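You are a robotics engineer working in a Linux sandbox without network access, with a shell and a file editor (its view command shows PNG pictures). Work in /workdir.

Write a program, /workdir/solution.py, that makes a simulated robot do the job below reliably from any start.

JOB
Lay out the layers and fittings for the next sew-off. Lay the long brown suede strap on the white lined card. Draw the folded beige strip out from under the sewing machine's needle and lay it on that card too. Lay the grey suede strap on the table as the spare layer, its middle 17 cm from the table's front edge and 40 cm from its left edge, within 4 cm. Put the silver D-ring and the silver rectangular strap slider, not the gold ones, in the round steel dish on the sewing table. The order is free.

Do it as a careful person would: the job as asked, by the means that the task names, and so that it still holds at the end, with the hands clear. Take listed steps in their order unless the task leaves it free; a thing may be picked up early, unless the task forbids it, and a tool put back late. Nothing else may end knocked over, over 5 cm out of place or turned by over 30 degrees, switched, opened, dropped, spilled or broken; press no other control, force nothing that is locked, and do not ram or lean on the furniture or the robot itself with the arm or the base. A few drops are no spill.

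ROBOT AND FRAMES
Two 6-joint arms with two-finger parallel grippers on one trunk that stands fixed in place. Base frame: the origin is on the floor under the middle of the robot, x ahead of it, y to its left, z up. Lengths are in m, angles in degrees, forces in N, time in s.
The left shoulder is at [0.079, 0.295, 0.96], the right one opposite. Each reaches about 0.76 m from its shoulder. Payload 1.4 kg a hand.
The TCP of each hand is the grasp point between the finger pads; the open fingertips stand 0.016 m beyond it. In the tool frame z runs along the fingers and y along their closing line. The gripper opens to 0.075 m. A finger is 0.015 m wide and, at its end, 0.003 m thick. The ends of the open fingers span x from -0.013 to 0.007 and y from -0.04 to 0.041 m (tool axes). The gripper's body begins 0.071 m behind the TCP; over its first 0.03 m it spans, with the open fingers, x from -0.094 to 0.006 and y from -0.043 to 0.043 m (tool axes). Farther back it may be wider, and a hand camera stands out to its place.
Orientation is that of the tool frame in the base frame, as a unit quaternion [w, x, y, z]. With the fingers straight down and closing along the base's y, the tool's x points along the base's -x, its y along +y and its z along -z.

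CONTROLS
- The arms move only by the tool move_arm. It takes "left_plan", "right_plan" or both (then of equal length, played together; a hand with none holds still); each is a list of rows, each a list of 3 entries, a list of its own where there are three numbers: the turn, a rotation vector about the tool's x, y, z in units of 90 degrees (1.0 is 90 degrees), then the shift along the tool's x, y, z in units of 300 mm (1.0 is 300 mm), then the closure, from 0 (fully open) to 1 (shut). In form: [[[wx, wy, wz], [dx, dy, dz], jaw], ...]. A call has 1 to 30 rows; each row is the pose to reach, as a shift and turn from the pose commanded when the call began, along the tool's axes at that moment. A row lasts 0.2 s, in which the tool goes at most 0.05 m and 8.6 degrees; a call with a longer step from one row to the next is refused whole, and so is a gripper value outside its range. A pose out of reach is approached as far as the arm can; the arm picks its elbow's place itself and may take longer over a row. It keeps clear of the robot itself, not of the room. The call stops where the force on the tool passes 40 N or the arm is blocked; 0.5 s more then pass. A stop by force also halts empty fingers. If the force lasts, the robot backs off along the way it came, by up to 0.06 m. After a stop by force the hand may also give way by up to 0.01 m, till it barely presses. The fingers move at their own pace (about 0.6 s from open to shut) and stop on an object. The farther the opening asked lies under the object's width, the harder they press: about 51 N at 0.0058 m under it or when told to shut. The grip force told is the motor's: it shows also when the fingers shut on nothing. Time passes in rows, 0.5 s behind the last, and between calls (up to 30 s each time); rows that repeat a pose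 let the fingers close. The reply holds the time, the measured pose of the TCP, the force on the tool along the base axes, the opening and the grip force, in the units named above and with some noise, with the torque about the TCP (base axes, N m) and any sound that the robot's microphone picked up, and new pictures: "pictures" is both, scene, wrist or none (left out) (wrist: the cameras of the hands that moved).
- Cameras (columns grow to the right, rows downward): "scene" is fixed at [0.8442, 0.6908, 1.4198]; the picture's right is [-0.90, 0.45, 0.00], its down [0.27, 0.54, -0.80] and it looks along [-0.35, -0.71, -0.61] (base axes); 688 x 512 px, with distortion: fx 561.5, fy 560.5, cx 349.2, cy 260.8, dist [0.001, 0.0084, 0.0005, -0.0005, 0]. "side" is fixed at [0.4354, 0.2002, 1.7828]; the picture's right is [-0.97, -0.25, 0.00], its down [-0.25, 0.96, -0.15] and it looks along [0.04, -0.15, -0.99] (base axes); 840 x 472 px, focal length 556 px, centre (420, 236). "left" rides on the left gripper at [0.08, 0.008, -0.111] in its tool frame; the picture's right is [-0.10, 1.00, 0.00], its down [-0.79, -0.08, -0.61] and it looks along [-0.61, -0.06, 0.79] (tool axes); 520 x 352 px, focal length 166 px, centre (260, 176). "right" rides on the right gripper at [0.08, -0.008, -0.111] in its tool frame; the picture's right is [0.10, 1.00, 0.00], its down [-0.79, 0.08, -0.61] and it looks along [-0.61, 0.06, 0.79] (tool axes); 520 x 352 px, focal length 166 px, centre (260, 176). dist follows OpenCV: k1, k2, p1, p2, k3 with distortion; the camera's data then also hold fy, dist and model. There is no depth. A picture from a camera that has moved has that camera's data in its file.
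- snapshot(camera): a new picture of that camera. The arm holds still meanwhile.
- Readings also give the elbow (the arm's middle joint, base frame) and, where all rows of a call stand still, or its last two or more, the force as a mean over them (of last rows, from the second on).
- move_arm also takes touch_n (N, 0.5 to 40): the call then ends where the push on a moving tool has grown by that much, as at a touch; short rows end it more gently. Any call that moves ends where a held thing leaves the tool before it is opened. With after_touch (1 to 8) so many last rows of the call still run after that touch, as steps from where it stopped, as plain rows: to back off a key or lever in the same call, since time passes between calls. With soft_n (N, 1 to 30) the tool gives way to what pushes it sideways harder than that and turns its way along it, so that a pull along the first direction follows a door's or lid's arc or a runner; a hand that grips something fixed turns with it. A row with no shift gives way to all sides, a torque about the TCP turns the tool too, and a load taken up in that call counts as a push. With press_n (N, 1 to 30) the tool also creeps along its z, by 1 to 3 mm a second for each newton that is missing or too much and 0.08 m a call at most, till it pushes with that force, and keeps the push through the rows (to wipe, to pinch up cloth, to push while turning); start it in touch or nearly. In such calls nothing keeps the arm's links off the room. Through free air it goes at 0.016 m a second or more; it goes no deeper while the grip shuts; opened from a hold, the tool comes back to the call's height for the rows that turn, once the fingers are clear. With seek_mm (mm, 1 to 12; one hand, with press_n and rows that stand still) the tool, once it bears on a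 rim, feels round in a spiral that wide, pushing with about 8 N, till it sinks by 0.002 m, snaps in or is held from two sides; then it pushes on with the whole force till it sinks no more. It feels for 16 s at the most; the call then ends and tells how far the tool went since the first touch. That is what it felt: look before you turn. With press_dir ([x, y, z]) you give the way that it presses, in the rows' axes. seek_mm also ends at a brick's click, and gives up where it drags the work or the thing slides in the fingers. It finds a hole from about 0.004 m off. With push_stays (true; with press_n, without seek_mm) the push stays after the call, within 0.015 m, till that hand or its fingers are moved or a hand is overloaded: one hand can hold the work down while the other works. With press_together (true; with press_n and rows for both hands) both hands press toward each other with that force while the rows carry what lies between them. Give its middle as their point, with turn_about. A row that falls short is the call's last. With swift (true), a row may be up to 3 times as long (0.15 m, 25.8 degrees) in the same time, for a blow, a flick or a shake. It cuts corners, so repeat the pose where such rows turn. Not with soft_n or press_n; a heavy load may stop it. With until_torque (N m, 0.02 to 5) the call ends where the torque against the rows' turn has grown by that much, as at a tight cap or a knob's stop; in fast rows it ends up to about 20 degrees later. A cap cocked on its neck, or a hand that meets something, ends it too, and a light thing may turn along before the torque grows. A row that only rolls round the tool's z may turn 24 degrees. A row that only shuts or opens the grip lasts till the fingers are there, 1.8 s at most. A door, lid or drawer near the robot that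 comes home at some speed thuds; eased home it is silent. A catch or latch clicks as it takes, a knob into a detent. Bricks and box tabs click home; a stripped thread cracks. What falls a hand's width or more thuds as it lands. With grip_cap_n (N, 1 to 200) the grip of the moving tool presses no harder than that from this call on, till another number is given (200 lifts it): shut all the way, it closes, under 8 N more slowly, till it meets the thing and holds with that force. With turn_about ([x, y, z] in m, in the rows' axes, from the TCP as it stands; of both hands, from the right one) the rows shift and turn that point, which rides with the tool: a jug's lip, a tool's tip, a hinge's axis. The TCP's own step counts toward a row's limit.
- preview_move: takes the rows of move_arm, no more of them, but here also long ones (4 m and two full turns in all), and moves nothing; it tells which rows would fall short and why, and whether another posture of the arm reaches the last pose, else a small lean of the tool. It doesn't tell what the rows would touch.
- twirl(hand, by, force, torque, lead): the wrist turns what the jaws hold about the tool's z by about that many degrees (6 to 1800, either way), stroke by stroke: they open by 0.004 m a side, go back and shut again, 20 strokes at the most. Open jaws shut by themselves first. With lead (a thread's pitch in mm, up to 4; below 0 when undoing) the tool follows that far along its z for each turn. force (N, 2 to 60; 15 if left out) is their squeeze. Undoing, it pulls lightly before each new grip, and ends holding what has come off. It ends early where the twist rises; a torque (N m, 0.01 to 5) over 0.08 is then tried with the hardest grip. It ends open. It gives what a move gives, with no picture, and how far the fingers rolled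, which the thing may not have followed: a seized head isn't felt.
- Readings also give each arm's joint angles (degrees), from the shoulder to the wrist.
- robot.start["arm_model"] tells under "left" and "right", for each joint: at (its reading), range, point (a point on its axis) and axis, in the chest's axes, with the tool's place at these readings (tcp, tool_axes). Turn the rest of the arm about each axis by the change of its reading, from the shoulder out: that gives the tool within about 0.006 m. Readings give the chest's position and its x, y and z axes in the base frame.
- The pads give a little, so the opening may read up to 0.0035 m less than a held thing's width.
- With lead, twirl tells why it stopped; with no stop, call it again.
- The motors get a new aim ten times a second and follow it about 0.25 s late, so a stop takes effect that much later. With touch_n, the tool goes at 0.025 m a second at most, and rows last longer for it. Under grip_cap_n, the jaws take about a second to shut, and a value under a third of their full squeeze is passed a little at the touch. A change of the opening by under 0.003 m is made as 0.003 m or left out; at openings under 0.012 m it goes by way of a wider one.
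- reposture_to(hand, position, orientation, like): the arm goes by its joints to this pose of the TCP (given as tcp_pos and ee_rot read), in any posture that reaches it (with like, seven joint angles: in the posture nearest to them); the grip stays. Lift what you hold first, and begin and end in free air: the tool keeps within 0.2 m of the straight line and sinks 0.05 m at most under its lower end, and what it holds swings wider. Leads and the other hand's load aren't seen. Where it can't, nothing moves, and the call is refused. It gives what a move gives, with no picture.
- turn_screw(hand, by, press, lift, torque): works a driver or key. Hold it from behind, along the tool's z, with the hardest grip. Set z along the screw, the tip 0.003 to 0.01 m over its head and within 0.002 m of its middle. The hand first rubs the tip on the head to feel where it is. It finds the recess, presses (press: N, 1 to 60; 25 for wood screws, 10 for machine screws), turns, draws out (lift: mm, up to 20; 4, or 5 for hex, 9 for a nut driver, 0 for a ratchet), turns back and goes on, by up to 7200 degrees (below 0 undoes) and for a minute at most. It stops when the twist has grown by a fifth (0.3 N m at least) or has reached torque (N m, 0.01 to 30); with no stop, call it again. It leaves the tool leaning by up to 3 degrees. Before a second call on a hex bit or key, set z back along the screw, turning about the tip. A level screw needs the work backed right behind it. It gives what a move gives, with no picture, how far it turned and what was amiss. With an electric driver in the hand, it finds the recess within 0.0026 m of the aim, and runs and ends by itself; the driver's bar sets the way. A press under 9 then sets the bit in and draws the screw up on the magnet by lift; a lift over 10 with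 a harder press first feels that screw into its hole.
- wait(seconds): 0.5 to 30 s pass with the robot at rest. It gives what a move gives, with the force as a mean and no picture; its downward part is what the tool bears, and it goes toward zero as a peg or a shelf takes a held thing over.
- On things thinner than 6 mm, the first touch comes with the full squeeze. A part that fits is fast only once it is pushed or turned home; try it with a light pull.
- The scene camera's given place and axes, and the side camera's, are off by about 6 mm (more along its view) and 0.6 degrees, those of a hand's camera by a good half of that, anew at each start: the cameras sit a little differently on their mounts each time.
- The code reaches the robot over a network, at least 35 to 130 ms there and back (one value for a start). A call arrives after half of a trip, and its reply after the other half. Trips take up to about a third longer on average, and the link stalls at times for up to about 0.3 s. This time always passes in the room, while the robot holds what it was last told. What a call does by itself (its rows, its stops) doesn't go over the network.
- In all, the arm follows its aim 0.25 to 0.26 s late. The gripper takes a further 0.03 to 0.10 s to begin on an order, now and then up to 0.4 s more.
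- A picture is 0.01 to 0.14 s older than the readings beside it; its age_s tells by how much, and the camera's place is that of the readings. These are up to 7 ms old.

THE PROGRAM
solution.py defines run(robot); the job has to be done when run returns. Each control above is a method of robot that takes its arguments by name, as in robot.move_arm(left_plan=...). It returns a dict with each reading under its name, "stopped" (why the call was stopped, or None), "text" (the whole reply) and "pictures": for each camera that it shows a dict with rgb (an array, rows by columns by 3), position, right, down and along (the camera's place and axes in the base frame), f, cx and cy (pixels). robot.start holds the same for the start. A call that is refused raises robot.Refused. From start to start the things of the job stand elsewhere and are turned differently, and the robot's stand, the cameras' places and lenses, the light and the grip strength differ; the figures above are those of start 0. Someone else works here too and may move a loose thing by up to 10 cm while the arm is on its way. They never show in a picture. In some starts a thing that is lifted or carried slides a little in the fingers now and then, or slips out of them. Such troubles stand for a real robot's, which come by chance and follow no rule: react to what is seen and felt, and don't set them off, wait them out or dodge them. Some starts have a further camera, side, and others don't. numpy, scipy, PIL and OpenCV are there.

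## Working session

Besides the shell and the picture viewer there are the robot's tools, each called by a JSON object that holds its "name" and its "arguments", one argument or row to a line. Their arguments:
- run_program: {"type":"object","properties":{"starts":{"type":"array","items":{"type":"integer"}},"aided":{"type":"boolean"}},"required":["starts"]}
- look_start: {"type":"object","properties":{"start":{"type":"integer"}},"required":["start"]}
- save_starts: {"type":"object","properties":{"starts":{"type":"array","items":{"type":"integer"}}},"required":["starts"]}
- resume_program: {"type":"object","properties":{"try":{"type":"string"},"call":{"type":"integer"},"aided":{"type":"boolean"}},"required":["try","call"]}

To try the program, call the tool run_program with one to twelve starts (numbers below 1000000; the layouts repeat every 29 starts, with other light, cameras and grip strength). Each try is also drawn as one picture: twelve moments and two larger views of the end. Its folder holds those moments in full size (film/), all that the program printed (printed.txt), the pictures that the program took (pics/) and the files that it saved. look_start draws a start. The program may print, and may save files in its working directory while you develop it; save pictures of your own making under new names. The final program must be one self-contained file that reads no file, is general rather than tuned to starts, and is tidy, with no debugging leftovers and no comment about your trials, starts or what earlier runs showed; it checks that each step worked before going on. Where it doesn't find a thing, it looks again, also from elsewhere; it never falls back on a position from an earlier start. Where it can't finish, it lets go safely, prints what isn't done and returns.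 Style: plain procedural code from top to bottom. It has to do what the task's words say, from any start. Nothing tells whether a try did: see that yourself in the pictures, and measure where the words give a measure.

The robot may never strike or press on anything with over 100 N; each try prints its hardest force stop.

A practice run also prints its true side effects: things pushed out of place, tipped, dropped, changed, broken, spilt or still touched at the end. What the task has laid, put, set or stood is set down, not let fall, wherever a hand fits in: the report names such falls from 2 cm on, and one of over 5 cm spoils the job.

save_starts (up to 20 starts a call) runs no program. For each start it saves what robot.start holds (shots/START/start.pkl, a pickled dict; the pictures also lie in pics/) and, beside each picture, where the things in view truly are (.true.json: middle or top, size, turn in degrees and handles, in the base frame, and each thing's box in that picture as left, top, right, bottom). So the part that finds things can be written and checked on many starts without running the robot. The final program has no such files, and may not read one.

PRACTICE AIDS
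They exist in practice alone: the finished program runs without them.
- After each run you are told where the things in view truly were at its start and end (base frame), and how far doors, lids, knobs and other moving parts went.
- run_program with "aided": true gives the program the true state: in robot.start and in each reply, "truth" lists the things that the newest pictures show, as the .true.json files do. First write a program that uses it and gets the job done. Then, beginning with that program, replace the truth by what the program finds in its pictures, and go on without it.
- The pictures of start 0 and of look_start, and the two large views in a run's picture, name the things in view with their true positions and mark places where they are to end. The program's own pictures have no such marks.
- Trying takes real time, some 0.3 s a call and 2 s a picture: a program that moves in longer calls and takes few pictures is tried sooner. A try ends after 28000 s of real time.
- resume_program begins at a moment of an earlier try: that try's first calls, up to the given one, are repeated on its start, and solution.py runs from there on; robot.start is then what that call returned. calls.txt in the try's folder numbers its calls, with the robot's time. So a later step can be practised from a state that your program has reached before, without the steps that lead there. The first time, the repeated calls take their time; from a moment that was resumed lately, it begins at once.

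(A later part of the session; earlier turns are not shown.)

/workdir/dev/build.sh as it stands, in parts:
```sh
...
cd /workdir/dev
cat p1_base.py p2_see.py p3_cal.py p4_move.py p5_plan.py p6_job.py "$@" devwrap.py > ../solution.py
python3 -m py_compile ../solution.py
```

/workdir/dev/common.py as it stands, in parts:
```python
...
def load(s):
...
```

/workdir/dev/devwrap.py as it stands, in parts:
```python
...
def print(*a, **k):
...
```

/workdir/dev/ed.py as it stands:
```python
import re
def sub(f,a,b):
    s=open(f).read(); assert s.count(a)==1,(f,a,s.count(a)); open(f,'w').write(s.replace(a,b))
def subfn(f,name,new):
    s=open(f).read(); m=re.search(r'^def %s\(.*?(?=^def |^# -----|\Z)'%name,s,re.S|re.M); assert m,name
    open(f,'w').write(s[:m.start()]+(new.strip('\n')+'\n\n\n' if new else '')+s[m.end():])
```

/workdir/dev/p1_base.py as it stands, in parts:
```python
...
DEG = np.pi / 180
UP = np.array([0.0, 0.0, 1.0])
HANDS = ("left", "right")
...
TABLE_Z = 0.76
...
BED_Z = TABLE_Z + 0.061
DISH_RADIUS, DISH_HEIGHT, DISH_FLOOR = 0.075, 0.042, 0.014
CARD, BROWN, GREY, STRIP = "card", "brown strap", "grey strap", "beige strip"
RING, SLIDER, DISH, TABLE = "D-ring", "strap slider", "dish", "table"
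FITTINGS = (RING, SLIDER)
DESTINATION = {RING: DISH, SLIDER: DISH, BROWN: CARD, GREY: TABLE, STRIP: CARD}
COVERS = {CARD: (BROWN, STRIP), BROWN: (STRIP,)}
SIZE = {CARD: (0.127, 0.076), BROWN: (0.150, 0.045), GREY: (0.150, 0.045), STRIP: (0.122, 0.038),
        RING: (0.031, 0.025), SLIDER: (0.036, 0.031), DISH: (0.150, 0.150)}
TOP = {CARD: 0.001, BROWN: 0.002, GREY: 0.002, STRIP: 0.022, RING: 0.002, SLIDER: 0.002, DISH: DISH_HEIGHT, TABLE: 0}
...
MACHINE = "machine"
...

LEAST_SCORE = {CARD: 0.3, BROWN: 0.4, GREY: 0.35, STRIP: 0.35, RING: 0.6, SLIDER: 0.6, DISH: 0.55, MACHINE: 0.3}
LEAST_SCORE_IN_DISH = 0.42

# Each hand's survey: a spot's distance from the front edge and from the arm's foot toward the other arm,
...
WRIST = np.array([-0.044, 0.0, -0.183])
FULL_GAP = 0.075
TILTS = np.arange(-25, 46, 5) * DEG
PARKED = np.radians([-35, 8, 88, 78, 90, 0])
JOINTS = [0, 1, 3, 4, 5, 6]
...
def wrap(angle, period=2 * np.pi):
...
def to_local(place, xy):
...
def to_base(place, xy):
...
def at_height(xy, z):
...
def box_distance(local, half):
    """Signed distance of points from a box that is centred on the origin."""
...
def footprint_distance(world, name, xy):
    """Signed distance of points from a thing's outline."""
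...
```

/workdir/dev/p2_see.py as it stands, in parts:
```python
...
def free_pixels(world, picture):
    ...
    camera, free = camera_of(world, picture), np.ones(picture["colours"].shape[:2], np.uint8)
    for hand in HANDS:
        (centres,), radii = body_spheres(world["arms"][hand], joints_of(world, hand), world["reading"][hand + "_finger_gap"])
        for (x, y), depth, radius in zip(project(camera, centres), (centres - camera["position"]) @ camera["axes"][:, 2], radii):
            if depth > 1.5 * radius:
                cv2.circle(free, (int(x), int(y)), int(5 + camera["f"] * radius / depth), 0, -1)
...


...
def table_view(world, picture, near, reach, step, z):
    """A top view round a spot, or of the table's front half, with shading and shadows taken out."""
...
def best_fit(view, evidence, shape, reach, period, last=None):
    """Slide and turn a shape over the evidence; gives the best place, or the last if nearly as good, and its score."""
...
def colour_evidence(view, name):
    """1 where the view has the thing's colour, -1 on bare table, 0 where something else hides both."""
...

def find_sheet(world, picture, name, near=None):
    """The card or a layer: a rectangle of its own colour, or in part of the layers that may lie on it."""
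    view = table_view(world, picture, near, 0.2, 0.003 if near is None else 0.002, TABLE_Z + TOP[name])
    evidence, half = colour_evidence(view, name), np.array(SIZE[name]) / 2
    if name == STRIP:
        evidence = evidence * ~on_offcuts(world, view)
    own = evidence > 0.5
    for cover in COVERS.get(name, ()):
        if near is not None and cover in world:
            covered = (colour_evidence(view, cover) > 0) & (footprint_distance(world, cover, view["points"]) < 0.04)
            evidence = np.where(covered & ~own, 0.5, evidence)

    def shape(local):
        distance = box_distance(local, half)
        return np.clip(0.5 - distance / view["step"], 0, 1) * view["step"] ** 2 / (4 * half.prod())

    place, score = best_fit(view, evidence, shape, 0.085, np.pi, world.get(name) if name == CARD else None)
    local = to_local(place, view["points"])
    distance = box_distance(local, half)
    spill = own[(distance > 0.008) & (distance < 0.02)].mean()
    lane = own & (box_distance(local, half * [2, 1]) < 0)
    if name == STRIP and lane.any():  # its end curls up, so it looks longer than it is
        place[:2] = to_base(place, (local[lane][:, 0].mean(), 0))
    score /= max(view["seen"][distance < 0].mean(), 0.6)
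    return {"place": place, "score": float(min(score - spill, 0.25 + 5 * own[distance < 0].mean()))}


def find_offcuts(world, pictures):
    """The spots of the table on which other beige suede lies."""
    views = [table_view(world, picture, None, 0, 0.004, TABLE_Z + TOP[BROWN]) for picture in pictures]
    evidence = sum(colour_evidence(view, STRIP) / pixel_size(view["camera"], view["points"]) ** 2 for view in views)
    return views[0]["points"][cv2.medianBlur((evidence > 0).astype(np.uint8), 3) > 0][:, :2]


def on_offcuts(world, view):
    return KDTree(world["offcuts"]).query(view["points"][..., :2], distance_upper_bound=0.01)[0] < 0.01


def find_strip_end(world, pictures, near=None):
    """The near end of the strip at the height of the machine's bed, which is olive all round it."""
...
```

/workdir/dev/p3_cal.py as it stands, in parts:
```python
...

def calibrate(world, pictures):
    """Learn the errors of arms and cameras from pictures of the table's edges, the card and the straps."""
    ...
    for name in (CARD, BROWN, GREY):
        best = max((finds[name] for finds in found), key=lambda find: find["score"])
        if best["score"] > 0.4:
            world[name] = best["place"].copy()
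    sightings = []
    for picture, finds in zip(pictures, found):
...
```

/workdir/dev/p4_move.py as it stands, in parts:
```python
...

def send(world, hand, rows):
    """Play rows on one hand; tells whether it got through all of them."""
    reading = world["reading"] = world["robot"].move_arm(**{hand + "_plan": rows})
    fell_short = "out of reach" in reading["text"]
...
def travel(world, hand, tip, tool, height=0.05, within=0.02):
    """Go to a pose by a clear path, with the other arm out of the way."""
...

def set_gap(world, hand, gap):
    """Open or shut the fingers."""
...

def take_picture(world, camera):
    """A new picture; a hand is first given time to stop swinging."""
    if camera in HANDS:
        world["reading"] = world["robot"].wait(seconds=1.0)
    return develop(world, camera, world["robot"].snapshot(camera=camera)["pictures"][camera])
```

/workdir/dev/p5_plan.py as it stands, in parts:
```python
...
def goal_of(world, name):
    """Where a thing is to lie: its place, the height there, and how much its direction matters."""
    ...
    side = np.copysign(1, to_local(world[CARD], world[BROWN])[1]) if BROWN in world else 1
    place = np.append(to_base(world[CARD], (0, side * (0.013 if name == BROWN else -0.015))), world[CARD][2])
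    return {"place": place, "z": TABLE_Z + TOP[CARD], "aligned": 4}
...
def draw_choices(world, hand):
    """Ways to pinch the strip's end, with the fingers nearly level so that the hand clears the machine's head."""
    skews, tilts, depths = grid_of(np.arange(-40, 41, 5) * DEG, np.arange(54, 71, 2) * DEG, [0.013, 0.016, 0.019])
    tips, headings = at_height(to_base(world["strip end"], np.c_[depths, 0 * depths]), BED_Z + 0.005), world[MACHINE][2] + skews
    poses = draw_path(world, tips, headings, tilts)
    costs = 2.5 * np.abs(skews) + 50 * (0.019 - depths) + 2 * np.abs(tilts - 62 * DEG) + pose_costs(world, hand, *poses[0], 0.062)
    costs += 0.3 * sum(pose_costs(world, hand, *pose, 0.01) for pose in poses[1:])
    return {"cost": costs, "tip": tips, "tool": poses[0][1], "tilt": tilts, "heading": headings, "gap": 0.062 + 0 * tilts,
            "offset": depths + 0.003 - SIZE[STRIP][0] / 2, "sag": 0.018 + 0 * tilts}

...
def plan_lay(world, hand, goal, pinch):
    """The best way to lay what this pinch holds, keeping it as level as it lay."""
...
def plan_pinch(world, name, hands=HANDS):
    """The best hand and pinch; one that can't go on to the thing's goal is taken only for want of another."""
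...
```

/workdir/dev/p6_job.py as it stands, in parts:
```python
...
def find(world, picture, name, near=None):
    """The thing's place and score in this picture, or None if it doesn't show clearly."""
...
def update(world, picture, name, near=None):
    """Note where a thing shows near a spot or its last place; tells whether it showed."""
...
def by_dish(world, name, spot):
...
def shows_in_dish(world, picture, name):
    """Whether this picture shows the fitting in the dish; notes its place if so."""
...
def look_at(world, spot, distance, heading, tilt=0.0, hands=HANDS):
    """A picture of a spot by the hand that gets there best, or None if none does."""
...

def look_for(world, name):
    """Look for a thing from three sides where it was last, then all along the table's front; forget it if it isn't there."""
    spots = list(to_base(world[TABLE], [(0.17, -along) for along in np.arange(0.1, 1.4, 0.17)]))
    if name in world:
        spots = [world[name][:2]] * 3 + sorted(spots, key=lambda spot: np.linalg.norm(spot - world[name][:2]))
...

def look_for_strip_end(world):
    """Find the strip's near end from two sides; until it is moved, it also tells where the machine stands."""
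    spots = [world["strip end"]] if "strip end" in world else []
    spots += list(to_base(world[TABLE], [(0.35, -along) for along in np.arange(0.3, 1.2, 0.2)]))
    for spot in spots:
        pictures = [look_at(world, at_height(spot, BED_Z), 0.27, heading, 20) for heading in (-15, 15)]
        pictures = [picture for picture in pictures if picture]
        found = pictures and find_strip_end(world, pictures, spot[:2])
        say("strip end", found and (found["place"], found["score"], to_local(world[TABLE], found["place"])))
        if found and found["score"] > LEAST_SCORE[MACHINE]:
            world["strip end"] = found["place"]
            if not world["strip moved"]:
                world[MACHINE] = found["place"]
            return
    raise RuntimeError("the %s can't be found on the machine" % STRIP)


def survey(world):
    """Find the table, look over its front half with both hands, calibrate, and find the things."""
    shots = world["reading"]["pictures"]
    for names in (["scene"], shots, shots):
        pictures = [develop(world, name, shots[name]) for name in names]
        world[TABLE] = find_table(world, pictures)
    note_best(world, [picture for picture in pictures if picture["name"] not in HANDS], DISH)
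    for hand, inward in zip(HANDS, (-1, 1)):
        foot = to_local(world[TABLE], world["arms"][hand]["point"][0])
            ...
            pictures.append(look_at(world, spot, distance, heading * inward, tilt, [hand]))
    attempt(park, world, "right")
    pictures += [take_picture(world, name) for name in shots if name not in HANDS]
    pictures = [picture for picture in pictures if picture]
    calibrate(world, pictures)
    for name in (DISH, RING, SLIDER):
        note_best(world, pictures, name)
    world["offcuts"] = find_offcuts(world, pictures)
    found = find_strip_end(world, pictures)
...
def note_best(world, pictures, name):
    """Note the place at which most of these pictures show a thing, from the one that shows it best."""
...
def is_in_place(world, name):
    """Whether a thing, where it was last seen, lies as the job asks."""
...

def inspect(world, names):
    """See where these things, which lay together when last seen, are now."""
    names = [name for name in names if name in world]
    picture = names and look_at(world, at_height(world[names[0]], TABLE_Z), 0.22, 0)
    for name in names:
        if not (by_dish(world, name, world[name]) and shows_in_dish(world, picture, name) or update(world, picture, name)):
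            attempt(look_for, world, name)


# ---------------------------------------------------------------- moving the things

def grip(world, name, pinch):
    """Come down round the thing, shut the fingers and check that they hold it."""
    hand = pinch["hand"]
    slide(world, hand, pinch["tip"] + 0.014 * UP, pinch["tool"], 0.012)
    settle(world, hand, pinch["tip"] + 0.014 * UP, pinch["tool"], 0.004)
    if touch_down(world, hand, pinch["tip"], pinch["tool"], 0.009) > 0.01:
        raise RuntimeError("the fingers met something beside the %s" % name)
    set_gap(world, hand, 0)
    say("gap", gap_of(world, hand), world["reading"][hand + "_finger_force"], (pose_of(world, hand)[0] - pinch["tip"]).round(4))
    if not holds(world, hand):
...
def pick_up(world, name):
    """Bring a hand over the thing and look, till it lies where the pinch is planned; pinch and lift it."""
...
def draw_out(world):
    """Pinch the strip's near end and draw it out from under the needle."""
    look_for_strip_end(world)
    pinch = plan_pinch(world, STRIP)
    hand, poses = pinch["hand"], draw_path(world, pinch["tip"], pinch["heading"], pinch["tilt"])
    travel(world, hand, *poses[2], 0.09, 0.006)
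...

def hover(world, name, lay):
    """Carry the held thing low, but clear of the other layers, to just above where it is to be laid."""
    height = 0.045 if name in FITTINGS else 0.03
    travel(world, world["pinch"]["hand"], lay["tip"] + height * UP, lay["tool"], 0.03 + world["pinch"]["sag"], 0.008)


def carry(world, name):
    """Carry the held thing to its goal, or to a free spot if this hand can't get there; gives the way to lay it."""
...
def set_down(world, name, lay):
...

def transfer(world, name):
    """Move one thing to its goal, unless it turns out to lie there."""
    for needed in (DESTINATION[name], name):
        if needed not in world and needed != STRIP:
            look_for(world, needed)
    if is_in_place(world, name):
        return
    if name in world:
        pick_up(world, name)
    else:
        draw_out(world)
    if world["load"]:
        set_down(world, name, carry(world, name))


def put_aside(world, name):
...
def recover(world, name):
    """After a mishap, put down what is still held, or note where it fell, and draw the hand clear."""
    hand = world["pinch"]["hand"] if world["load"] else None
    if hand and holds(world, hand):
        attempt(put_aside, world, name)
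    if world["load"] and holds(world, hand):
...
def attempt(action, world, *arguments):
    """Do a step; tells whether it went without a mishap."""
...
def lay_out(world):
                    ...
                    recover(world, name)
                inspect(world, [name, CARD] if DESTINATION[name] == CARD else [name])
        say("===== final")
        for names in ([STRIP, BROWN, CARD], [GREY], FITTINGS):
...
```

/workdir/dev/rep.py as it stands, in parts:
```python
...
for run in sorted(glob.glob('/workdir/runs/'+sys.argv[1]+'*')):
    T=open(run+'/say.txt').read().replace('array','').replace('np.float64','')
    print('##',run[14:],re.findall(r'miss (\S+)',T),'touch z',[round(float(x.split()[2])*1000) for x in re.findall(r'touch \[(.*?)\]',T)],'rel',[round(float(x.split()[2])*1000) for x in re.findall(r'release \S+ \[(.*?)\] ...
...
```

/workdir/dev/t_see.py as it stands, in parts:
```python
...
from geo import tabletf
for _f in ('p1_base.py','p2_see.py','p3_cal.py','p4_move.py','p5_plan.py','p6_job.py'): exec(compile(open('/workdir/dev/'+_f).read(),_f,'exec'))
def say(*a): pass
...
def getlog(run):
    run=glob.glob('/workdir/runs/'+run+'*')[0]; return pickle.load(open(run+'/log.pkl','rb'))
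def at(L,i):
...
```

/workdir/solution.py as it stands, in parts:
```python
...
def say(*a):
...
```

```bash
cd /workdir/dev; python3 tv.py 013 0.62 0.03 0.15 23 26 30 34 38 44 48 51; python3 calls.py 013 23 45
```

```text
24 r 8 cmd [-54.2  92.  -26.9] got [-54.8  91.9 -15.7] tip [540.6  42.9 830.8] F [-7.4, -8.9, 0.1] gap 0.0375 4.4 {} 
27 r 3 cmd [  0.1   0.2 -19.9] got [  1.5   1.3 -15.1] tip [542.   44.1 815.4] F [0.9, -0.2, 2.7] gap 0.0377 4.1 {} 
28 r 1 cmd [-1.9 -0.1 -8.3] got [ -3.1  -0.9 -10.9] tip [539.   43.1 804.6] F [-3.7, -4.5, 0.0] gap 0.0377 4.0 {} 
31 r 2 cmd [  2.1   0.4 -11.7] got [  3.3   0.9 -10.3] tip [541.9  44.2 794.4] F [4.8, 6.2, 0.1] gap 0.0377 4.8 {} 
32 r 1 cmd [-1.8 -0.4 -7.3] got [-0.8 -0.2 -6. ] tip [541.1  43.8 788.1] F [-3.1, -3.1, 1.9] gap 0.0377 4.5 {} 
35 r 1 cmd [ 2.   0.5 -2.7] got [-0.1 -0.5 -3.8] tip [541.4  42.8 784.5] F [-3.0, -2.9, 1.9] gap 0.0377 4.1 {} 
36 r 1 cmd [-1.4  0.9 -7.4] got [ 1.5  3.2 -6.7] tip [542.3  46.2 777.1] F [-0.3, 0.4, 3.4] gap 0.0377 4.9 {} 
39 r 1 cmd [-2.2 -2.4 -4.9] got [-2.2 -2.6 -4.9] tip [540.8  43.6 772.6] F [2.1, 1.0, 1.6] gap 0.0377 4.1 {} 
40 r 1 cmd [-0.8  0.2 -4.9] got [-1.2  0.3 -4.1] tip [539.3  43.7 769.1] F [0.2, 0.3, 1.6] gap 0.0377 5.4 {} 
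41 r 1 cmd [ 0.7  0.1 -4.9] got [ 3.1  0.2 -3.1] tip [542.1  43.8 765.1] F [4.6, 4.7, 0.8] gap 0.0377 5.1 {} 
42 r 1 cmd [-2.  0. -5.] got [ 0.6  2.9 -0.8] tip [542.6  47.  764.5] F [2.8, 2.2, 3.1] gap 0.0377 4.9 {} 
45 r 3 cmd [ 8.2  4.3 18. ] got [1.2 0.2 5.3] tip [544.3  47.2 770.1] F [-5.4, -5.9, 1.1] gap 0.0377 4.6 {} 
```

View /workdir/dev/out/a.png

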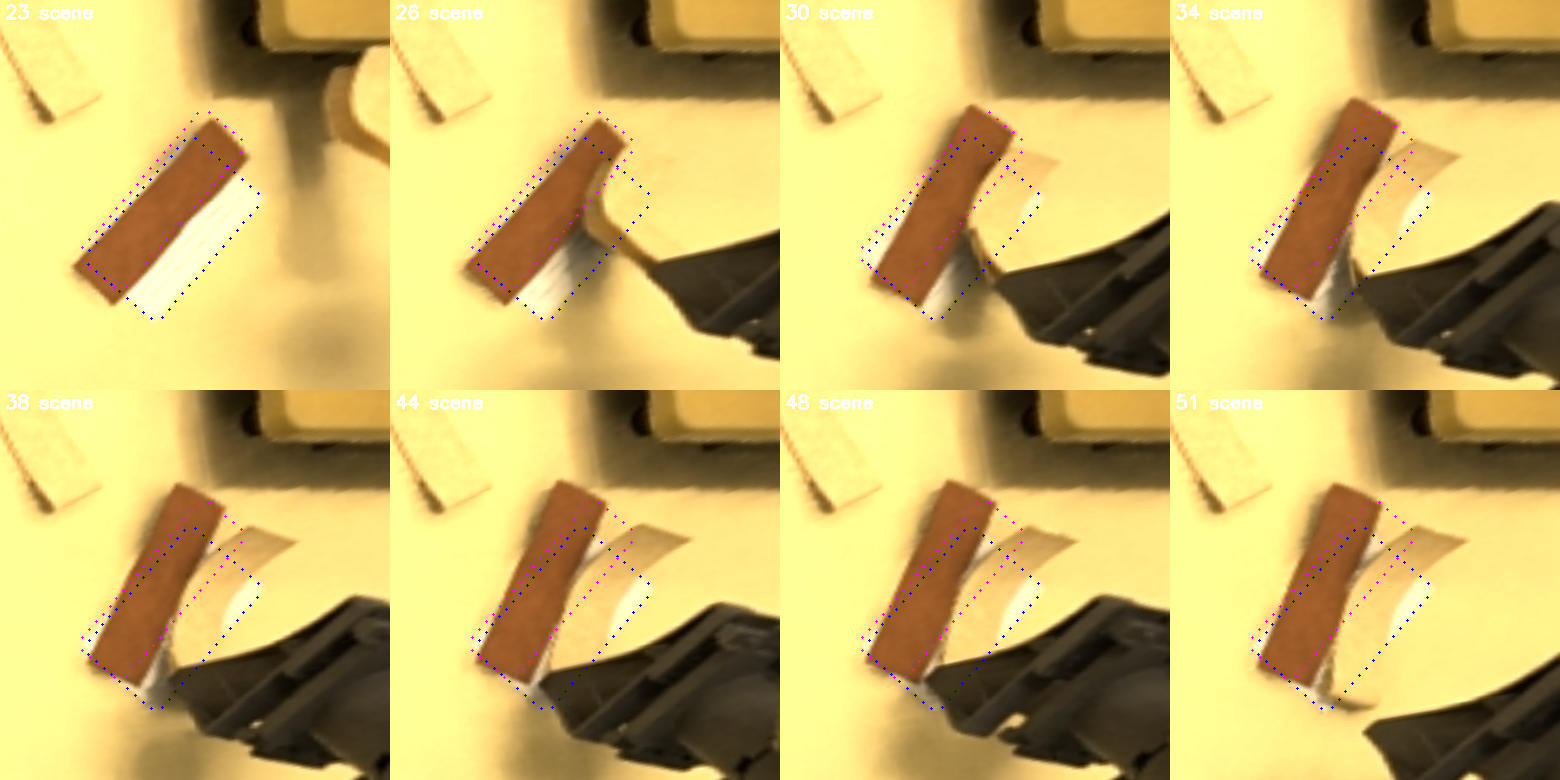

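```bash
cd /workdir/dev; cat t_plan.py
```

```text
from t_see import *
def full(s):
    d=load(s); w=mkworld(d,s); w.update(places(s)); w['load']=[]; w['parked']={'left':True,'right':True}
    w['strip end']=w[MACHINE]=np.r_[to_base(w[TABLE],[0.356,-0.66]),w[TABLE][2]]
    return w
if __name__=='__main__':
  for s in range(29):
    w=full(s); t0=time.time(); p=plan_pinch(w,STRIP); g=goal_of(w,STRIP); l=plan_lay(w,p['hand'],g,p)
    print(s,p['hand'][0],'%.1f t%d s%d | lay %.1f t%d turn %d'%(p['cost'],round(p['tilt']/DEG),round((p['heading']-w[TABLE][2])/DEG),l['cost'],round(l['tilt']/DEG),round(wrap(l['heading']-w[CARD][2],np.pi)/DEG)),end=' || ' if s%3<2 else '\n')
```

```bash
cd /workdir/dev; python3 - <<'EOF'
from ed import *
sub('p5_plan.py','np.arange(54, 71, 2) * DEG, [0.013, 0.016, 0.019])','np.arange(54, 71, 2) * DEG, np.arange(4) * 0.003 + 0.004)')
sub('p5_plan.py','50 * (0.019 - depths)','150 * (0.013 - depths)')
sub('t_plan.py','[0.356,-0.66]','[0.359,-0.66]')
sub('t_plan.py',"'%.1f t%d s%d | lay","'%.1f d%d t%d s%d | lay")
sub('t_plan.py',"%(p['cost'],","%(p['cost'],round(1000*to_local(w['strip end'],p['tip'])[0]),")
EOF
python3 t_plan.py; cat > t_plan2.py <<'EOF'
from t_see import *
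for run,W,e,ps,m in pickle.load(open('out/end.pkl','rb')):
    w=W; w['strip end']=w[MACHINE]=np.r_[to_base(e,[0.003,0]),e[2]]
    p=plan_pinch(w,STRIP); l=plan_lay(w,p['hand'],goal_of(w,STRIP),p)
    print(run,p['hand'][0],'%.1f d%d t%d s%d | lay %.1f t%d turn %d'%(p['cost'],round(1000*to_local(w['strip end'],p['tip'])[0]),round(p['tilt']/DEG),round((p['heading']-w[TABLE][2])/DEG),l['cost'],round(l['tilt']/DEG),round(wrap(l['heading']-w[CARD][2],np.pi)/DEG)))
EOF
python3 t_plan2.py
```

```text
0 r 1.1 d13 t62 s-5 | lay 1.0 t45 turn 0 || 1 l 1.6 d13 t64 s-10 | lay 1.1 t45 turn 0 || 2 r 1.6 d13 t66 s0 | lay 1.2 t45 turn 0
3 l 1.1 d13 t62 s-5 | lay 1.0 t45 turn 0 || 4 l 3.4 d13 t68 s-20 | lay 1.3 t45 turn 0 || 5 r 1.1 d13 t62 s-5 | lay 1.0 t45 turn 0
6 l 1.6 d13 t64 s-10 | lay 1.1 t45 turn 0 || 7 l 2.0 d13 t62 s-5 | lay 1.8 t30 turn 0 || 8 r 1.9 d13 t62 s-5 | lay 1.8 t35 turn 0
9 l 1.1 d13 t62 s-5 | lay 1.0 t45 turn 0 || 10 r 1.1 d13 t62 s-5 | lay 1.0 t45 turn 0 || 11 r 1.1 d13 t62 s-5 | lay 1.0 t45 turn 0
12 l 1.1 d13 t62 s-5 | lay 1.0 t45 turn 0 || 13 l 3.4 d13 t68 s-20 | lay 1.3 t45 turn 0 || 14 r 1.5 d13 t66 s0 | lay 1.2 t45 turn 0
15 r 1.1 d13 t62 s-5 | lay 1.0 t45 turn 0 || 16 r 1.1 d13 t62 s-5 | lay 1.0 t45 turn 0 || 17 r 3.4 d13 t66 s0 | lay 3.1 t45 turn 15
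18 l 1.1 d13 t62 s-5 | lay 1.0 t45 turn 0 || 19 l 1.1 d13 t62 s-5 | lay 1.0 t45 turn 0 || 20 l 1.1 d13 t62 s-5 | lay 1.0 t45 turn 0
21 r 1.5 d13 t66 s0 | lay 1.2 t45 turn 0 || 22 r 1.1 d13 t62 s-5 | lay 1.0 t45 turn 0 || 23 l 1.1 d13 t62 s-5 | lay 1.0 t45 turn 0
24 r 1.6 d13 t66 s0 | lay 1.2 t45 turn 0 || 25 l 1.1 d13 t62 s-5 | lay 1.0 t45 turn 0 || 26 l 1.6 d13 t64 s-10 | lay 1.1 t45 turn 0
27 r 1.1 d13 t62 s-5 | lay 1.0 t45 turn 0 || 28 r 1.4 d13 t62 s-5 | lay 1.3 t45 turn 0 || 008_start29 r 1.1 d13 t62 s-5 | lay 1.0 t45 turn 0
008_start32 l 1.1 d13 t62 s-5 | lay 1.0 t45 turn 0
009_start33 l 4.1 d10 t68 s-20 | lay 1.3 t45 turn 0
009_start35 r 1.9 d13 t62 s-5 | lay 1.8 t45 turn 0
009_start36 l 2.3 d13 t64 s0 | lay 2.2 t30 turn 0
009_start39 r 1.1 d13 t62 s-5 | lay 1.0 t45 turn 0
009_start46 r 3.7 d13 t66 s5 | lay 3.1 t45 turn 15
011_start60 r 2.4 d10 t66 s5 | lay 1.2 t45 turn 0
011_start62 l 4.2 d7 t68 s-20 | lay 1.3 t45 turn 0
011_start64 r 1.9 d13 t62 s-5 | lay 1.8 t45 turn 0
011_start65 l 2.3 d13 t64 s0 | lay 2.2 t30 turn 0
011_start71 r 4.2 d7 t68 s15 | lay 1.3 t45 turn 0
011_start75 r 4.0 d10 t66 s5 | lay 3.1 t45 turn 15
```

```bash
cd /workdir/dev; grep -h "strip end ((" <(sed 's/array//g; s/np.float64//g' ../runs/011_start{75,64}/say.txt) | cut -c1-120; cat > t_end3.py <<'EOF'
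from t_see import *
for run,W,e,ps,m in pickle.load(open('out/end.pkl','rb')):
    print(run,[ '%s %.2f %d'%(p['name'][:2],f['score'],np.linalg.norm(to_local(e,f['place']))*1000) for p in ps[-4:] for f in [find_strip_end(W,[p],e[:2])]])
EOF
python3 t_end3.py
```

```text
189 strip end (([ 0.7444, -0.0466, -0.0009]), (0.7430669516797196), ([ 0.371, -0.666]))
325 strip end (([ 0.6155,  0.0766, -0.0009]), (0.0996079436837005), ([ 0.242, -0.543]))
332 strip end (([ 0.6397,  0.2295, -0.0009]), (0.16390148753918707), ([ 0.266, -0.39 ]))
338 strip end (([ 0.6266,  0.1446, -0.0009]), (0.16268934079305672), ([ 0.253, -0.475]))
345 strip end (([ 0.6155,  0.0486, -0.0009]), (0.07869423180122125), ([ 0.242, -0.571]))
351 strip end (([ 0.8331, -0.3586, -0.0009]), (0.04771575179301545), ([ 0.46 , -0.978]))
357 strip end (([ 0.6279, -0.6084, -0.0009]), (0.31541564403229755), ([ 0.255, -1.228]))
380 strip end (([ 0.5918, -0.6814, -0.0009]), (0.30426289195893663), ([ 0.219, -1.301]))
401 strip end (([ 0.5838, -0.6924, -0.0009]), (0.26037691588672274), ([ 0.211, -1.312]))
408 strip end (([ 0.6417,  0.2305, -0.0009]), (0.14915785443624757), ([ 0.268, -0.389]))
414 strip end (([ 0.6266,  0.1386, -0.0009]), (0.15922121386703986), ([ 0.253, -0.481]))
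421 strip end (([ 0.6145,  0.0486, -0.0009]), (0.06553257869550695), ([ 0.241, -0.571]))
427 strip end (([ 0.7321, -0.4105, -0.0009]), (0.02753992271622006), ([ 0.359, -1.03 ]))
433 strip end (([ 0.6279, -0.6084, -0.0009]), (0.3072366501929938), ([ 0.255, -1.228]))
456 strip end (([ 0.5918, -0.6804, -0.0009]), (0.3015058803774344), ([ 0.219, -1.3  ]))
192 strip end (([ 0.6974, -0.054 , -0.0058]), (0.5676853444721699), ([ 0.372, -0.67 ]))
557 strip end (([ 0.6032,  0.0755, -0.0058]), (0.15431720491858023), ([ 0.277, -0.541]))
564 strip end (([ 0.6058,  0.1875, -0.0058]), (0.5758435883502442), ([ 0.279, -0.429]))
590 strip end (([ 0.5786,  0.1507, -0.0058]), (0.3178581614688073), ([ 0.252, -0.466]))
614 strip end (([ 0.5796,  0.1417, -0.0058]), (0.3613053430357039), ([ 0.253, -0.475]))
634 strip end (([ 0.5725,  0.1377, -0.0058]), (0.306929420771188), ([ 0.246, -0.479]))
008_start29 ['sc 0.75 3', 'si 0.62 3', 'le 0.57 12', 'le 0.53 10']
008_start32 ['sc 0.79 3', 'si 0.72 2', 'le 0.75 6', 'le 0.73 2']
009_start33 ['sc 0.80 3', 'si 0.64 3', 'le 0.66 5', 'le 0.62 4']
009_start35 ['sc 0.73 2', 'si 0.46 41', 'le 0.51 13', 'le 0.36 61']
009_start36 ['sc 0.71 3', 'si 0.38 20', 'le 0.81 3', 'le 0.62 2']
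009_start39 ['sc 0.80 1', 'si 0.82 3', 'le 0.68 6', 'ri 0.60 2']
009_start46 ['sc 0.76 3', 'si 0.65 3', 'le 0.66 5', 'le 0.60 5']
011_start60 ['sc 0.80 3', 'si 0.76 3', 'le 0.61 6', 'le 0.59 7']
011_start62 ['sc 0.70 3', 'si 0.80 3', 'le 0.69 6', 'le 0.66 7']
011_start64 ['sc 0.80 3', 'si 0.82 4', 'le 0.59 11', 'le 0.52 25']
011_start65 ['sc 0.76 3', 'si 0.51 2', 'le 0.81 2', 'le 0.56 4']
011_start71 ['sc 0.74 4', 'si 0.76 4', 'le 0.63 6', 'le 0.64 7']
011_start75 ['sc 0.68 3', 'si 0.73 3', 'le 0.67 10', 'le 0.70 11']
```

```bash
cd /workdir/dev; python3 - <<'EOF'
from ed import *
# base
sub('p1_base.py','''LEAST_SCORE = {CARD: 0.3, BROWN: 0.4, GREY: 0.35, STRIP: 0.35, RING: 0.6, SLIDER: 0.6, DISH: 0.55, MACHINE: 0.3}
LEAST_SCORE_IN_DISH = 0.42
''','''LEAST_SCORE = {CARD: 0.3, BROWN: 0.4, GREY: 0.35, STRIP: 0.35, RING: 0.6, SLIDER: 0.6, DISH: 0.55, MACHINE: 0.4}
LEAST_SCORE_IN_DISH = 0.42
SURE_SCORE = 0.6
''')
sub('p1_base.py','''FULL_GAP = 0.075
''','''FULL_GAP = 0.075
FULL_SQUEEZE, LOOP_SQUEEZE = 200, 6  # in N; the strip's fold is held without crushing it, or it may catch on a finger
''')
# see
subfn('p2_see.py','find_sheet','''
def find_sheet(world, picture, name, near=None):
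    """The card or a layer: a rectangle of its own colour, in part hidden by the layers that may lie on it."""
    view = table_view(world, picture, near, 0.2, 0.003 if near is None else 0.002, TABLE_Z + TOP[name])
    view["seen"] &= ~behind_dish(world, view)
    evidence, half = colour_evidence(view, name), np.array(SIZE[name]) / 2
    if name == STRIP:
        evidence = evidence * ~on_offcuts(world, view)
    own, covered = evidence > 0.5, np.zeros(evidence.shape, bool)
    for cover in COVERS.get(name, ()):
        if near is not None and cover in world:
            covered |= ~own & (colour_evidence(view, cover) > 0) & (footprint_distance(world, cover, view["points"]) < 0.04)

    def shape(local):
        distance = box_distance(local, half)
        return np.clip(0.5 - distance / view["step"], 0, 1) * view["step"] ** 2 / (4 * half.prod())

    place, score = best_fit(view, np.where(covered, 0.05, evidence), shape, 0.085, np.pi, world.get(name) if name == CARD else None)
    local = to_local(place, view["points"])
    distance = box_distance(local, half)
    inner, lane = distance < 0, own & (box_distance(local, half * [2, 1]) < 0)
    if not (own & inner).any():
        return {"place": place, "score": 0.0}
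    if name == STRIP:  # its end curls up, so it looks longer than it is
        place[:2] = to_base(place, (local[lane][:, 0].mean(), 0))
    score = (score + 0.45 * covered[inner].mean()) / max(view["seen"][inner].mean(), 0.6)
    score -= own[(distance > 0.008) & (distance < 0.02)].mean()
    return {"place": place, "score": float(min(score, 0.25 + 5 * own[inner].mean()))}


def behind_dish(world, view):
    """Where the dish stands in a view, or hides what is behind it."""
    if DISH not in world:
        return np.zeros(view["seen"].shape, bool)
    rays = view["camera"]["position"] - view["points"]
    rim = view["points"] + rays * (TABLE_Z + DISH_HEIGHT - view["points"][..., 2:]) / rays[..., 2:]
    return np.minimum(footprint_distance(world, DISH, rim), footprint_distance(world, DISH, view["points"]) + 0.015) < 0
''')
sub('p2_see.py','''    return KDTree(world["offcuts"]).query(''','''    return KDTree(np.vstack([world["offcuts"], (0, 0)])).query(''')
# cal
sub('p3_cal.py','''        best = max((finds[name] for finds in found), key=lambda find: find["score"])
        if best["score"] > 0.4:
            world[name] = best["place"].copy()
''','''        note_best(world, name, [finds[name] for finds in found if finds[name]["score"] > 0.4], 0.05)
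''')
sub('p3_cal.py','''def calibrate(world, pictures):''','''def note_best(world, name, finds, within):
    """Note the place on which most of these finds of a thing agree, from the best of them."""
    finds = [found for found in finds if found]

    def support(found):
        return found["score"] + sum(other["score"] - 0.4 for other in finds if np.linalg.norm(other["place"][:2] - found["place"][:2]) < within)

    if finds:
        world[name] = max(finds, key=support)["place"].copy()


def calibrate(world, pictures):''')
subfn('p6_job.py','note_best','')
sub('p6_job.py','''    note_best(world, [picture for picture in pictures if picture["name"] not in HANDS], DISH)
''','''    note_best(world, DISH, [find(world, picture, DISH) for picture in pictures if picture["name"] not in HANDS], 0.05)
''')
sub('p6_job.py','''        note_best(world, pictures, name)
''','''        note_best(world, name, [find(world, picture, name) for picture in pictures], 0.015)
''')
sub('p6_job.py','''    attempt(park, world, "right")
    pictures += [take_picture(world, name) for name in shots if name not in HANDS]
    pictures = [picture for picture in pictures if picture]
''','''    pictures = [picture for picture in (*pictures, *fixed_views(world)) if picture]
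''')
# move
sub('p4_move.py','def send(world, hand, rows):','def send(world, hand, rows, **options):')
sub('p4_move.py','move_arm(**{hand + "_plan": rows})','move_arm(**{hand + "_plan": rows}, **options)')
subfn('p4_move.py','set_gap','''
def set_gap(world, hand, gap, squeeze=FULL_SQUEEZE):
    """Open or shut the fingers."""
    jaw = float(np.clip(1 - gap / FULL_GAP, 0, 1))
    if jaw != world["jaw"][hand]:
        world["jaw"][hand] = jaw
        send(world, hand, [[[0, 0, 0], [0, 0, 0], jaw]] * 2, grip_cap_n=squeeze)
''')
sub('p4_move.py','''def set_gap(''','''def park_both(world):
    for hand in HANDS:
        if not world["parked"][hand]:
            attempt(park, world, hand)


def set_gap(''')
sub('p4_move.py','''def take_picture(world, camera):''','''def wait(world, seconds):
    world["reading"] = world["robot"].wait(seconds=seconds)


def take_picture(world, camera):''')
sub('p4_move.py','''        world["reading"] = world["robot"].wait(seconds=1.0)
''','''        wait(world, 1.0)
''')
# plan
sub('p5_plan.py','side * (0.013 if name == BROWN else -0.015)','side * (0.017 if name == BROWN else -0.019)')
sub('p5_plan.py','"offset": depths + 0.003 - SIZE[STRIP][0] / 2, "sag": 0.018 + 0 * tilts}','"offset": depths - 0.002 - SIZE[STRIP][0] / 2, "sag": 0.013 + 0 * tilts}')
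# job
subfn('p6_job.py','look_for','''
def fixed_views(world):
    """Pictures of the fixed cameras, each taken when it is asked for, with the arms out of the way."""
    park_both(world)
    for camera in world["camera errors"]:
        yield take_picture(world, camera)


def views_of(world, spot, small=False, tilt=0):
    """Pictures of a spot, each taken when it is asked for: by the fixed cameras if they will do, then from three sides."""
    if not small:
        yield from fixed_views(world)
    for heading in (0, 50, -50):
        picture = look_at(world, spot, 0.22 if small else 0.28, heading, tilt)
        if picture:
            yield picture


def sight(world, picture, name, near):
    """Whether a picture shows the thing near this spot, on the table or in the dish; notes its place if so."""
    return by_dish(world, name, near) and shows_in_dish(world, picture, name) or update(world, picture, name, near)


def search(world, name):
    """Look for a thing all along the table's front; forget it if it isn't there."""
    spots = to_base(world[TABLE], [(0.17, -along) for along in np.arange(0.1, 1.4, 0.17)])
    last = world.pop(name, world[TABLE])
    for count, spot in enumerate(sorted(spots, key=lambda spot: np.linalg.norm(spot - last[:2]))):
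        picture = look_at(world, at_height(spot, TABLE_Z), 0.22 if name in FITTINGS else 0.28, (0, 50, -50)[count % 3])
        if sight(world, picture, name, spot):
            return
    raise RuntimeError("the %s can't be found" % name)
''')
subfn('p6_job.py','look_for_strip_end','''
def look_for_strip_end(world):
    """Tells whether the strip lies on the machine, and notes where its near end is.

    Until the strip is moved, that also tells where the machine stands.
    """
    spots = to_base(world[TABLE], [(0.35, -along) for along in np.arange(0.3, 1.2, 0.2)])
    for spot in [world["strip end"][:2]] if "strip end" in world else spots:
        finds = [{"score": 0}]
        for picture in views_of(world, at_height(spot, BED_Z), tilt=20):
            finds.append(find_strip_end(world, [picture], spot))
            say("strip end", picture["name"], finds[-1]["place"], finds[-1]["score"], to_local(world[TABLE], finds[-1]["place"]))
            if finds[-1]["score"] > SURE_SCORE:
                break
        best = max(finds, key=lambda found: found["score"])
        if best["score"] > (SURE_SCORE if MACHINE in world and not world["strip moved"] else LEAST_SCORE[MACHINE]):
            world["strip end"] = best["place"]
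            if not world["strip moved"]:
                world[MACHINE] = best["place"]
            return True
    return MACHINE in world and not world["strip moved"]
''')
subfn('p6_job.py','inspect','''
def inspect(world, names):
    """See where these things, which lay together when last seen, are now.

    Unless they show in their places, more views are taken, and the place in the midst of all is believed.
    """
    places = {name: [] for name in names if name in world}
    if not places:
        return
    for picture in views_of(world, at_height(world[list(places)[0]], TABLE_Z), names[0] in FITTINGS):
        for name, seen in places.items():
            if sight(world, picture, name, world[name]):
                seen.insert(0, world[name])
                world[name] = min(seen, key=lambda place: np.linalg.norm((seen - place)[:, :2], axis=1).sum())
        if all(name == CARD or seen and is_in_place(world, name) for name, seen in places.items()):
            return
    for name, seen in places.items():
        if not seen and name != CARD:
            attempt(search, world, name)
''')
sub('p6_job.py','''    set_gap(world, hand, 0)
''','''    set_gap(world, hand, 0, LOOP_SQUEEZE if name == STRIP else FULL_SQUEEZE)
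''')
sub('p6_job.py','''            look_for(world, name)
        if is_in_place(world, name):
            return
''','''            inspect(world, [name])
        if name not in world or is_in_place(world, name):
            return
''')
sub('p6_job.py','''    look_for_strip_end(world)
    pinch = plan_pinch(world, STRIP)
''','''    pinch = plan_pinch(world, STRIP)
''')
subfn('p6_job.py','hover','''
def hover(world, name, lay):
    """Carry the held thing low, but clear of the other layers, to just above where it is to be laid."""
    hanging = world["pinch"]["sag"] > 0
    height = 0.075 if hanging else 0.045 if name in FITTINGS else 0.03
    travel(world, world["pinch"]["hand"], lay["tip"] + height * UP, lay["tool"], 0.09 if hanging else 0.03, 0.008)
''')
subfn('p6_job.py','transfer','''
def transfer(world, name):
    """Move one thing to its goal, unless it turns out to lie there."""
    if DESTINATION[name] not in world:
        search(world, DESTINATION[name])
    if name == STRIP and name not in world and look_for_strip_end(world):
        draw_out(world)
    else:
        if name not in world:
            search(world, name)
        if not is_in_place(world, name):
            pick_up(world, name)
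    if world["load"]:
        set_down(world, name, carry(world, name))
''')
sub('p6_job.py','''    hand = world["pinch"]["hand"] if world["load"] else None
    if hand and''','''    hand = world["pinch"]["hand"] if world["load"] else None
    wait(world, 1.5)
    if hand and''')
sub('p6_job.py','''                inspect(world, [name, CARD] if DESTINATION[name] == CARD else [name])
''','''                inspect(world, [name, CARD] if DESTINATION[name] == CARD else [name])
''')
sub('p6_job.py','''    for hand in HANDS:
        if not world["parked"][hand]:
            attempt(park, world, hand)
    missing''','''    park_both(world)
    missing''')
EOF
grep -n "look_for(" p*.py; ./build.sh; python3 -m pyflakes ../solution.py 2>&1 | head
```

```text
python3.13: No module named pyflakes
```

```bash
cd /workdir/dev; cat > t_reg.py <<'EOF'
from t_see import *
import re
for run in sys.argv[2:]:
    L=getlog(run); T=open(glob.glob('/workdir/runs/'+run+'*')[0]+'/say.txt').read().replace('array','')
    for i,cam,n,old in re.findall(r'(\d+)   find (\w+) (card|brown strap|beige strip) (.*)',T):
        i=int(i)-1
        if i<int(sys.argv[1]) or i>345: continue
        w,p=at(L,i)
        if n not in w: continue
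        if n!=STRIP and STRIP in w: update(w,p,STRIP)
        f=find_sheet(w,p,n,w[n]); print(run[-2:],i,cam,n[:5],re.sub(r'[ ()]+',' ',old),'->',f['place'].round(3),round(f['score'],2))
EOF
python3 t_reg.py 205 011_start60 011_start64 | head -70
```

```text
60 218 side card  [0.621, 0.029, 0.284] , 0.6  -> [0.621 0.029 0.284] 0.6
60 221 right card  [0.621, 0.029, 0.284] , 0.45  -> [0.621 0.029 0.284] 0.45
60 239 right beige  [0.659, 0.043, 0.163] , 0.79  -> [0.659 0.043 0.163] 0.79
60 239 right card  [0.621, 0.029, 0.284] , 0.55  -> [0.621 0.029 0.284] 0.52
60 242 right beige  [0.698, 0.048, 0.11 ] , 0.8  -> [0.698 0.048 0.11 ] 0.8
60 242 right brown  [0.634, 0.05 , 0.267] , 0.7  -> [0.634 0.05  0.267] 0.7
60 242 right card  [0.679, 0.047, 0.346] , 0.52  -> [0.621 0.029 0.284] 0.44
60 254 left brown  [0.635, 0.052, 0.267] , 0.69  -> [0.635 0.054 0.293] 0.7
60 269 side card  [0.623, 0.075, 2.885] , 0.73  -> [0.623 0.075 2.885] 0.73
60 273 left card  [0.629, 0.089, 2.781] , 0.71  -> [0.629 0.089 2.781] 0.71
60 277 left card  [0.629, 0.089, 2.781] , 0.57  -> [0.629 0.089 2.781] 0.56
60 302 left brown  [0.681, 0.06 , 2.807] , 0.25  -> [0.64  0.082 2.938] 0.45
60 305 left brown  [0.683, 0.056, 2.754] , 0.25  -> [0.638 0.08  2.964] 0.44
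60 308 left brown  [ 0.665, 0.068, -0.073] , 0.25  -> [0.643 0.078 2.911] 0.0
60 311 left brown  [0.641, 0.078, 2.859] , 0.6  -> [0.64  0.08  2.911] 0.66
60 311 left card  [0.663, 0.067, 2.807] , 0.44  -> [0.639 0.073 2.807] 0.54
60 314 left beige  [0.643, 0.066, 2.885] , 0.87  -> [0.643 0.066 2.885] 0.87
60 314 left brown  [0.667, 0.066, 2.833] , 0.25  -> [0.667 0.066 2.833] 0.0
60 317 left brown  [0.643, 0.074, 2.859] , 0.29  -> [0.64  0.08  2.964] 0.47
60 320 left brown  [0.643, 0.078, 2.911] , 0.25  -> [0.643 0.078 2.911] 0.0
60 323 left brown  [0.639, 0.076, 2.938] , 0.7  -> [0.639 0.078 2.938] 0.69
60 323 left card  [0.663, 0.067, 2.807] , 0.53  -> [0.635 0.075 2.807] 0.53
64 207 side card  [0.518, 0.114, 2.64 ] , 0.6  -> [0.518 0.114 2.64 ] 0.6
64 210 right card  [0.506, 0.13 , 2.769] , 0.29  -> [0.518 0.114 2.64 ] 0.19
64 211 side card  [0.456, 0.136, 0.937] , 0.24  -> [0.424 0.103 0.125] 0.03
64 212 scene card  [0.518, 0.114, 2.64 ] , 0.0  -> [0.413 0.249 2.403] 0.0
64 227 right beige  [0.496, 0.114, 2.769] , 0.83  -> [0.496 0.114 2.769] 0.83
64 227 right card  [0.518, 0.114, 2.64 ] , 0.57  -> [0.518 0.114 2.64 ] 0.55
64 230 right beige  [0.49 , 0.118, 2.795] , 0.8  -> [0.49  0.118 2.795] 0.8
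64 230 right brown  [0.513, 0.156, 2.717] , 0.84  -> [0.507 0.16  2.717] 0.82
64 230 right card  [0.518, 0.114, 2.64 ] , 0.56  -> [0.518 0.114 2.64 ] 0.54
64 243 left brown  [0.525, 0.148, 2.691] , 0.91  -> [0.525 0.148 2.691] 0.91
64 246 left brown  [0.527, 0.152, 2.691] , 0.86  -> [0.529 0.152 2.717] 0.85
64 246 left card  [0.518, 0.114, 2.64 ] , 0.25  -> [0.518 0.114 2.64 ] 0.26
64 249 left card  [0.518, 0.114, 2.64 ] , 0.56  -> [0.518 0.114 2.64 ] 0.57
64 252 left brown  [0.423, 0.18 , 2.717] , 0.23  -> [0.423 0.18  2.717] 0.22
64 255 left brown  [0.592, 0.136, 2.743] , 0.77  -> [0.592 0.136 2.743] 0.77
64 258 left brown  [0.445, 0.184, 2.612] , 0.02  -> [0.511 0.214 1.225] 0.02
64 261 left brown  [0.527, 0.148, 2.665] , 0.88  -> [0.527 0.15  2.691] 0.88
64 266 left brown  [0.531, 0.15 , 2.691] , 0.86  -> [0.531 0.15  2.691] 0.86
64 278 side card  [0.518, 0.114, 2.64 ] , 0.01  -> [0.518 0.114 2.64 ] 0.0
64 279 scene card  [0.618, 0.066, 2.612] , 0.67  -> [0.62  0.065 2.612] 0.67
64 282 left card  [0.636, 0.053, 2.612] , 0.31  -> [0.636 0.053 2.612] 0.31
64 287 left card  [0.636, 0.053, 2.612] , 0.3  -> [0.636 0.053 2.612] 0.3
64 314 left brown  [0.676, 0.05 , 2.822] , 0.85  -> [0.676 0.05  2.822] 0.9
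64 314 left card  [0.628, 0.065, 2.56 ] , 0.1  -> [0.636 0.053 2.612] 0.53
64 317 left card  [0.628, 0.065, 2.56 ] , 0.11  -> [0.636 0.053 2.612] 0.53
64 320 left card  [0.622, 0.071, 2.534] , 0.03  -> [0.636 0.053 2.612] 0.5
64 323 left card  [0.628, 0.065, 2.56 ] , 0.25  -> [0.636 0.053 2.612] 0.54
64 326 left card  [ 0.435, -0.192, 2.612] , 0.2  -> [0.636 0.053 2.612] 0.0
64 329 left card  [0.622, 0.072, 2.56 ] , 0.11  -> [0.622 0.067 2.481] 0.53
64 333 right card  [ 0.407, -0.192, 0.596] , 0.23  -> [0.636 0.053 2.612] 0.47
64 337 left card  [0.636, 0.053, 2.612] , nan  -> [0.636 0.053 2.612] 0.55
64 341 right card  [ 0.403, -0.186, 2.691] , 0.68  -> [0.636 0.053 2.612] 0.16
```

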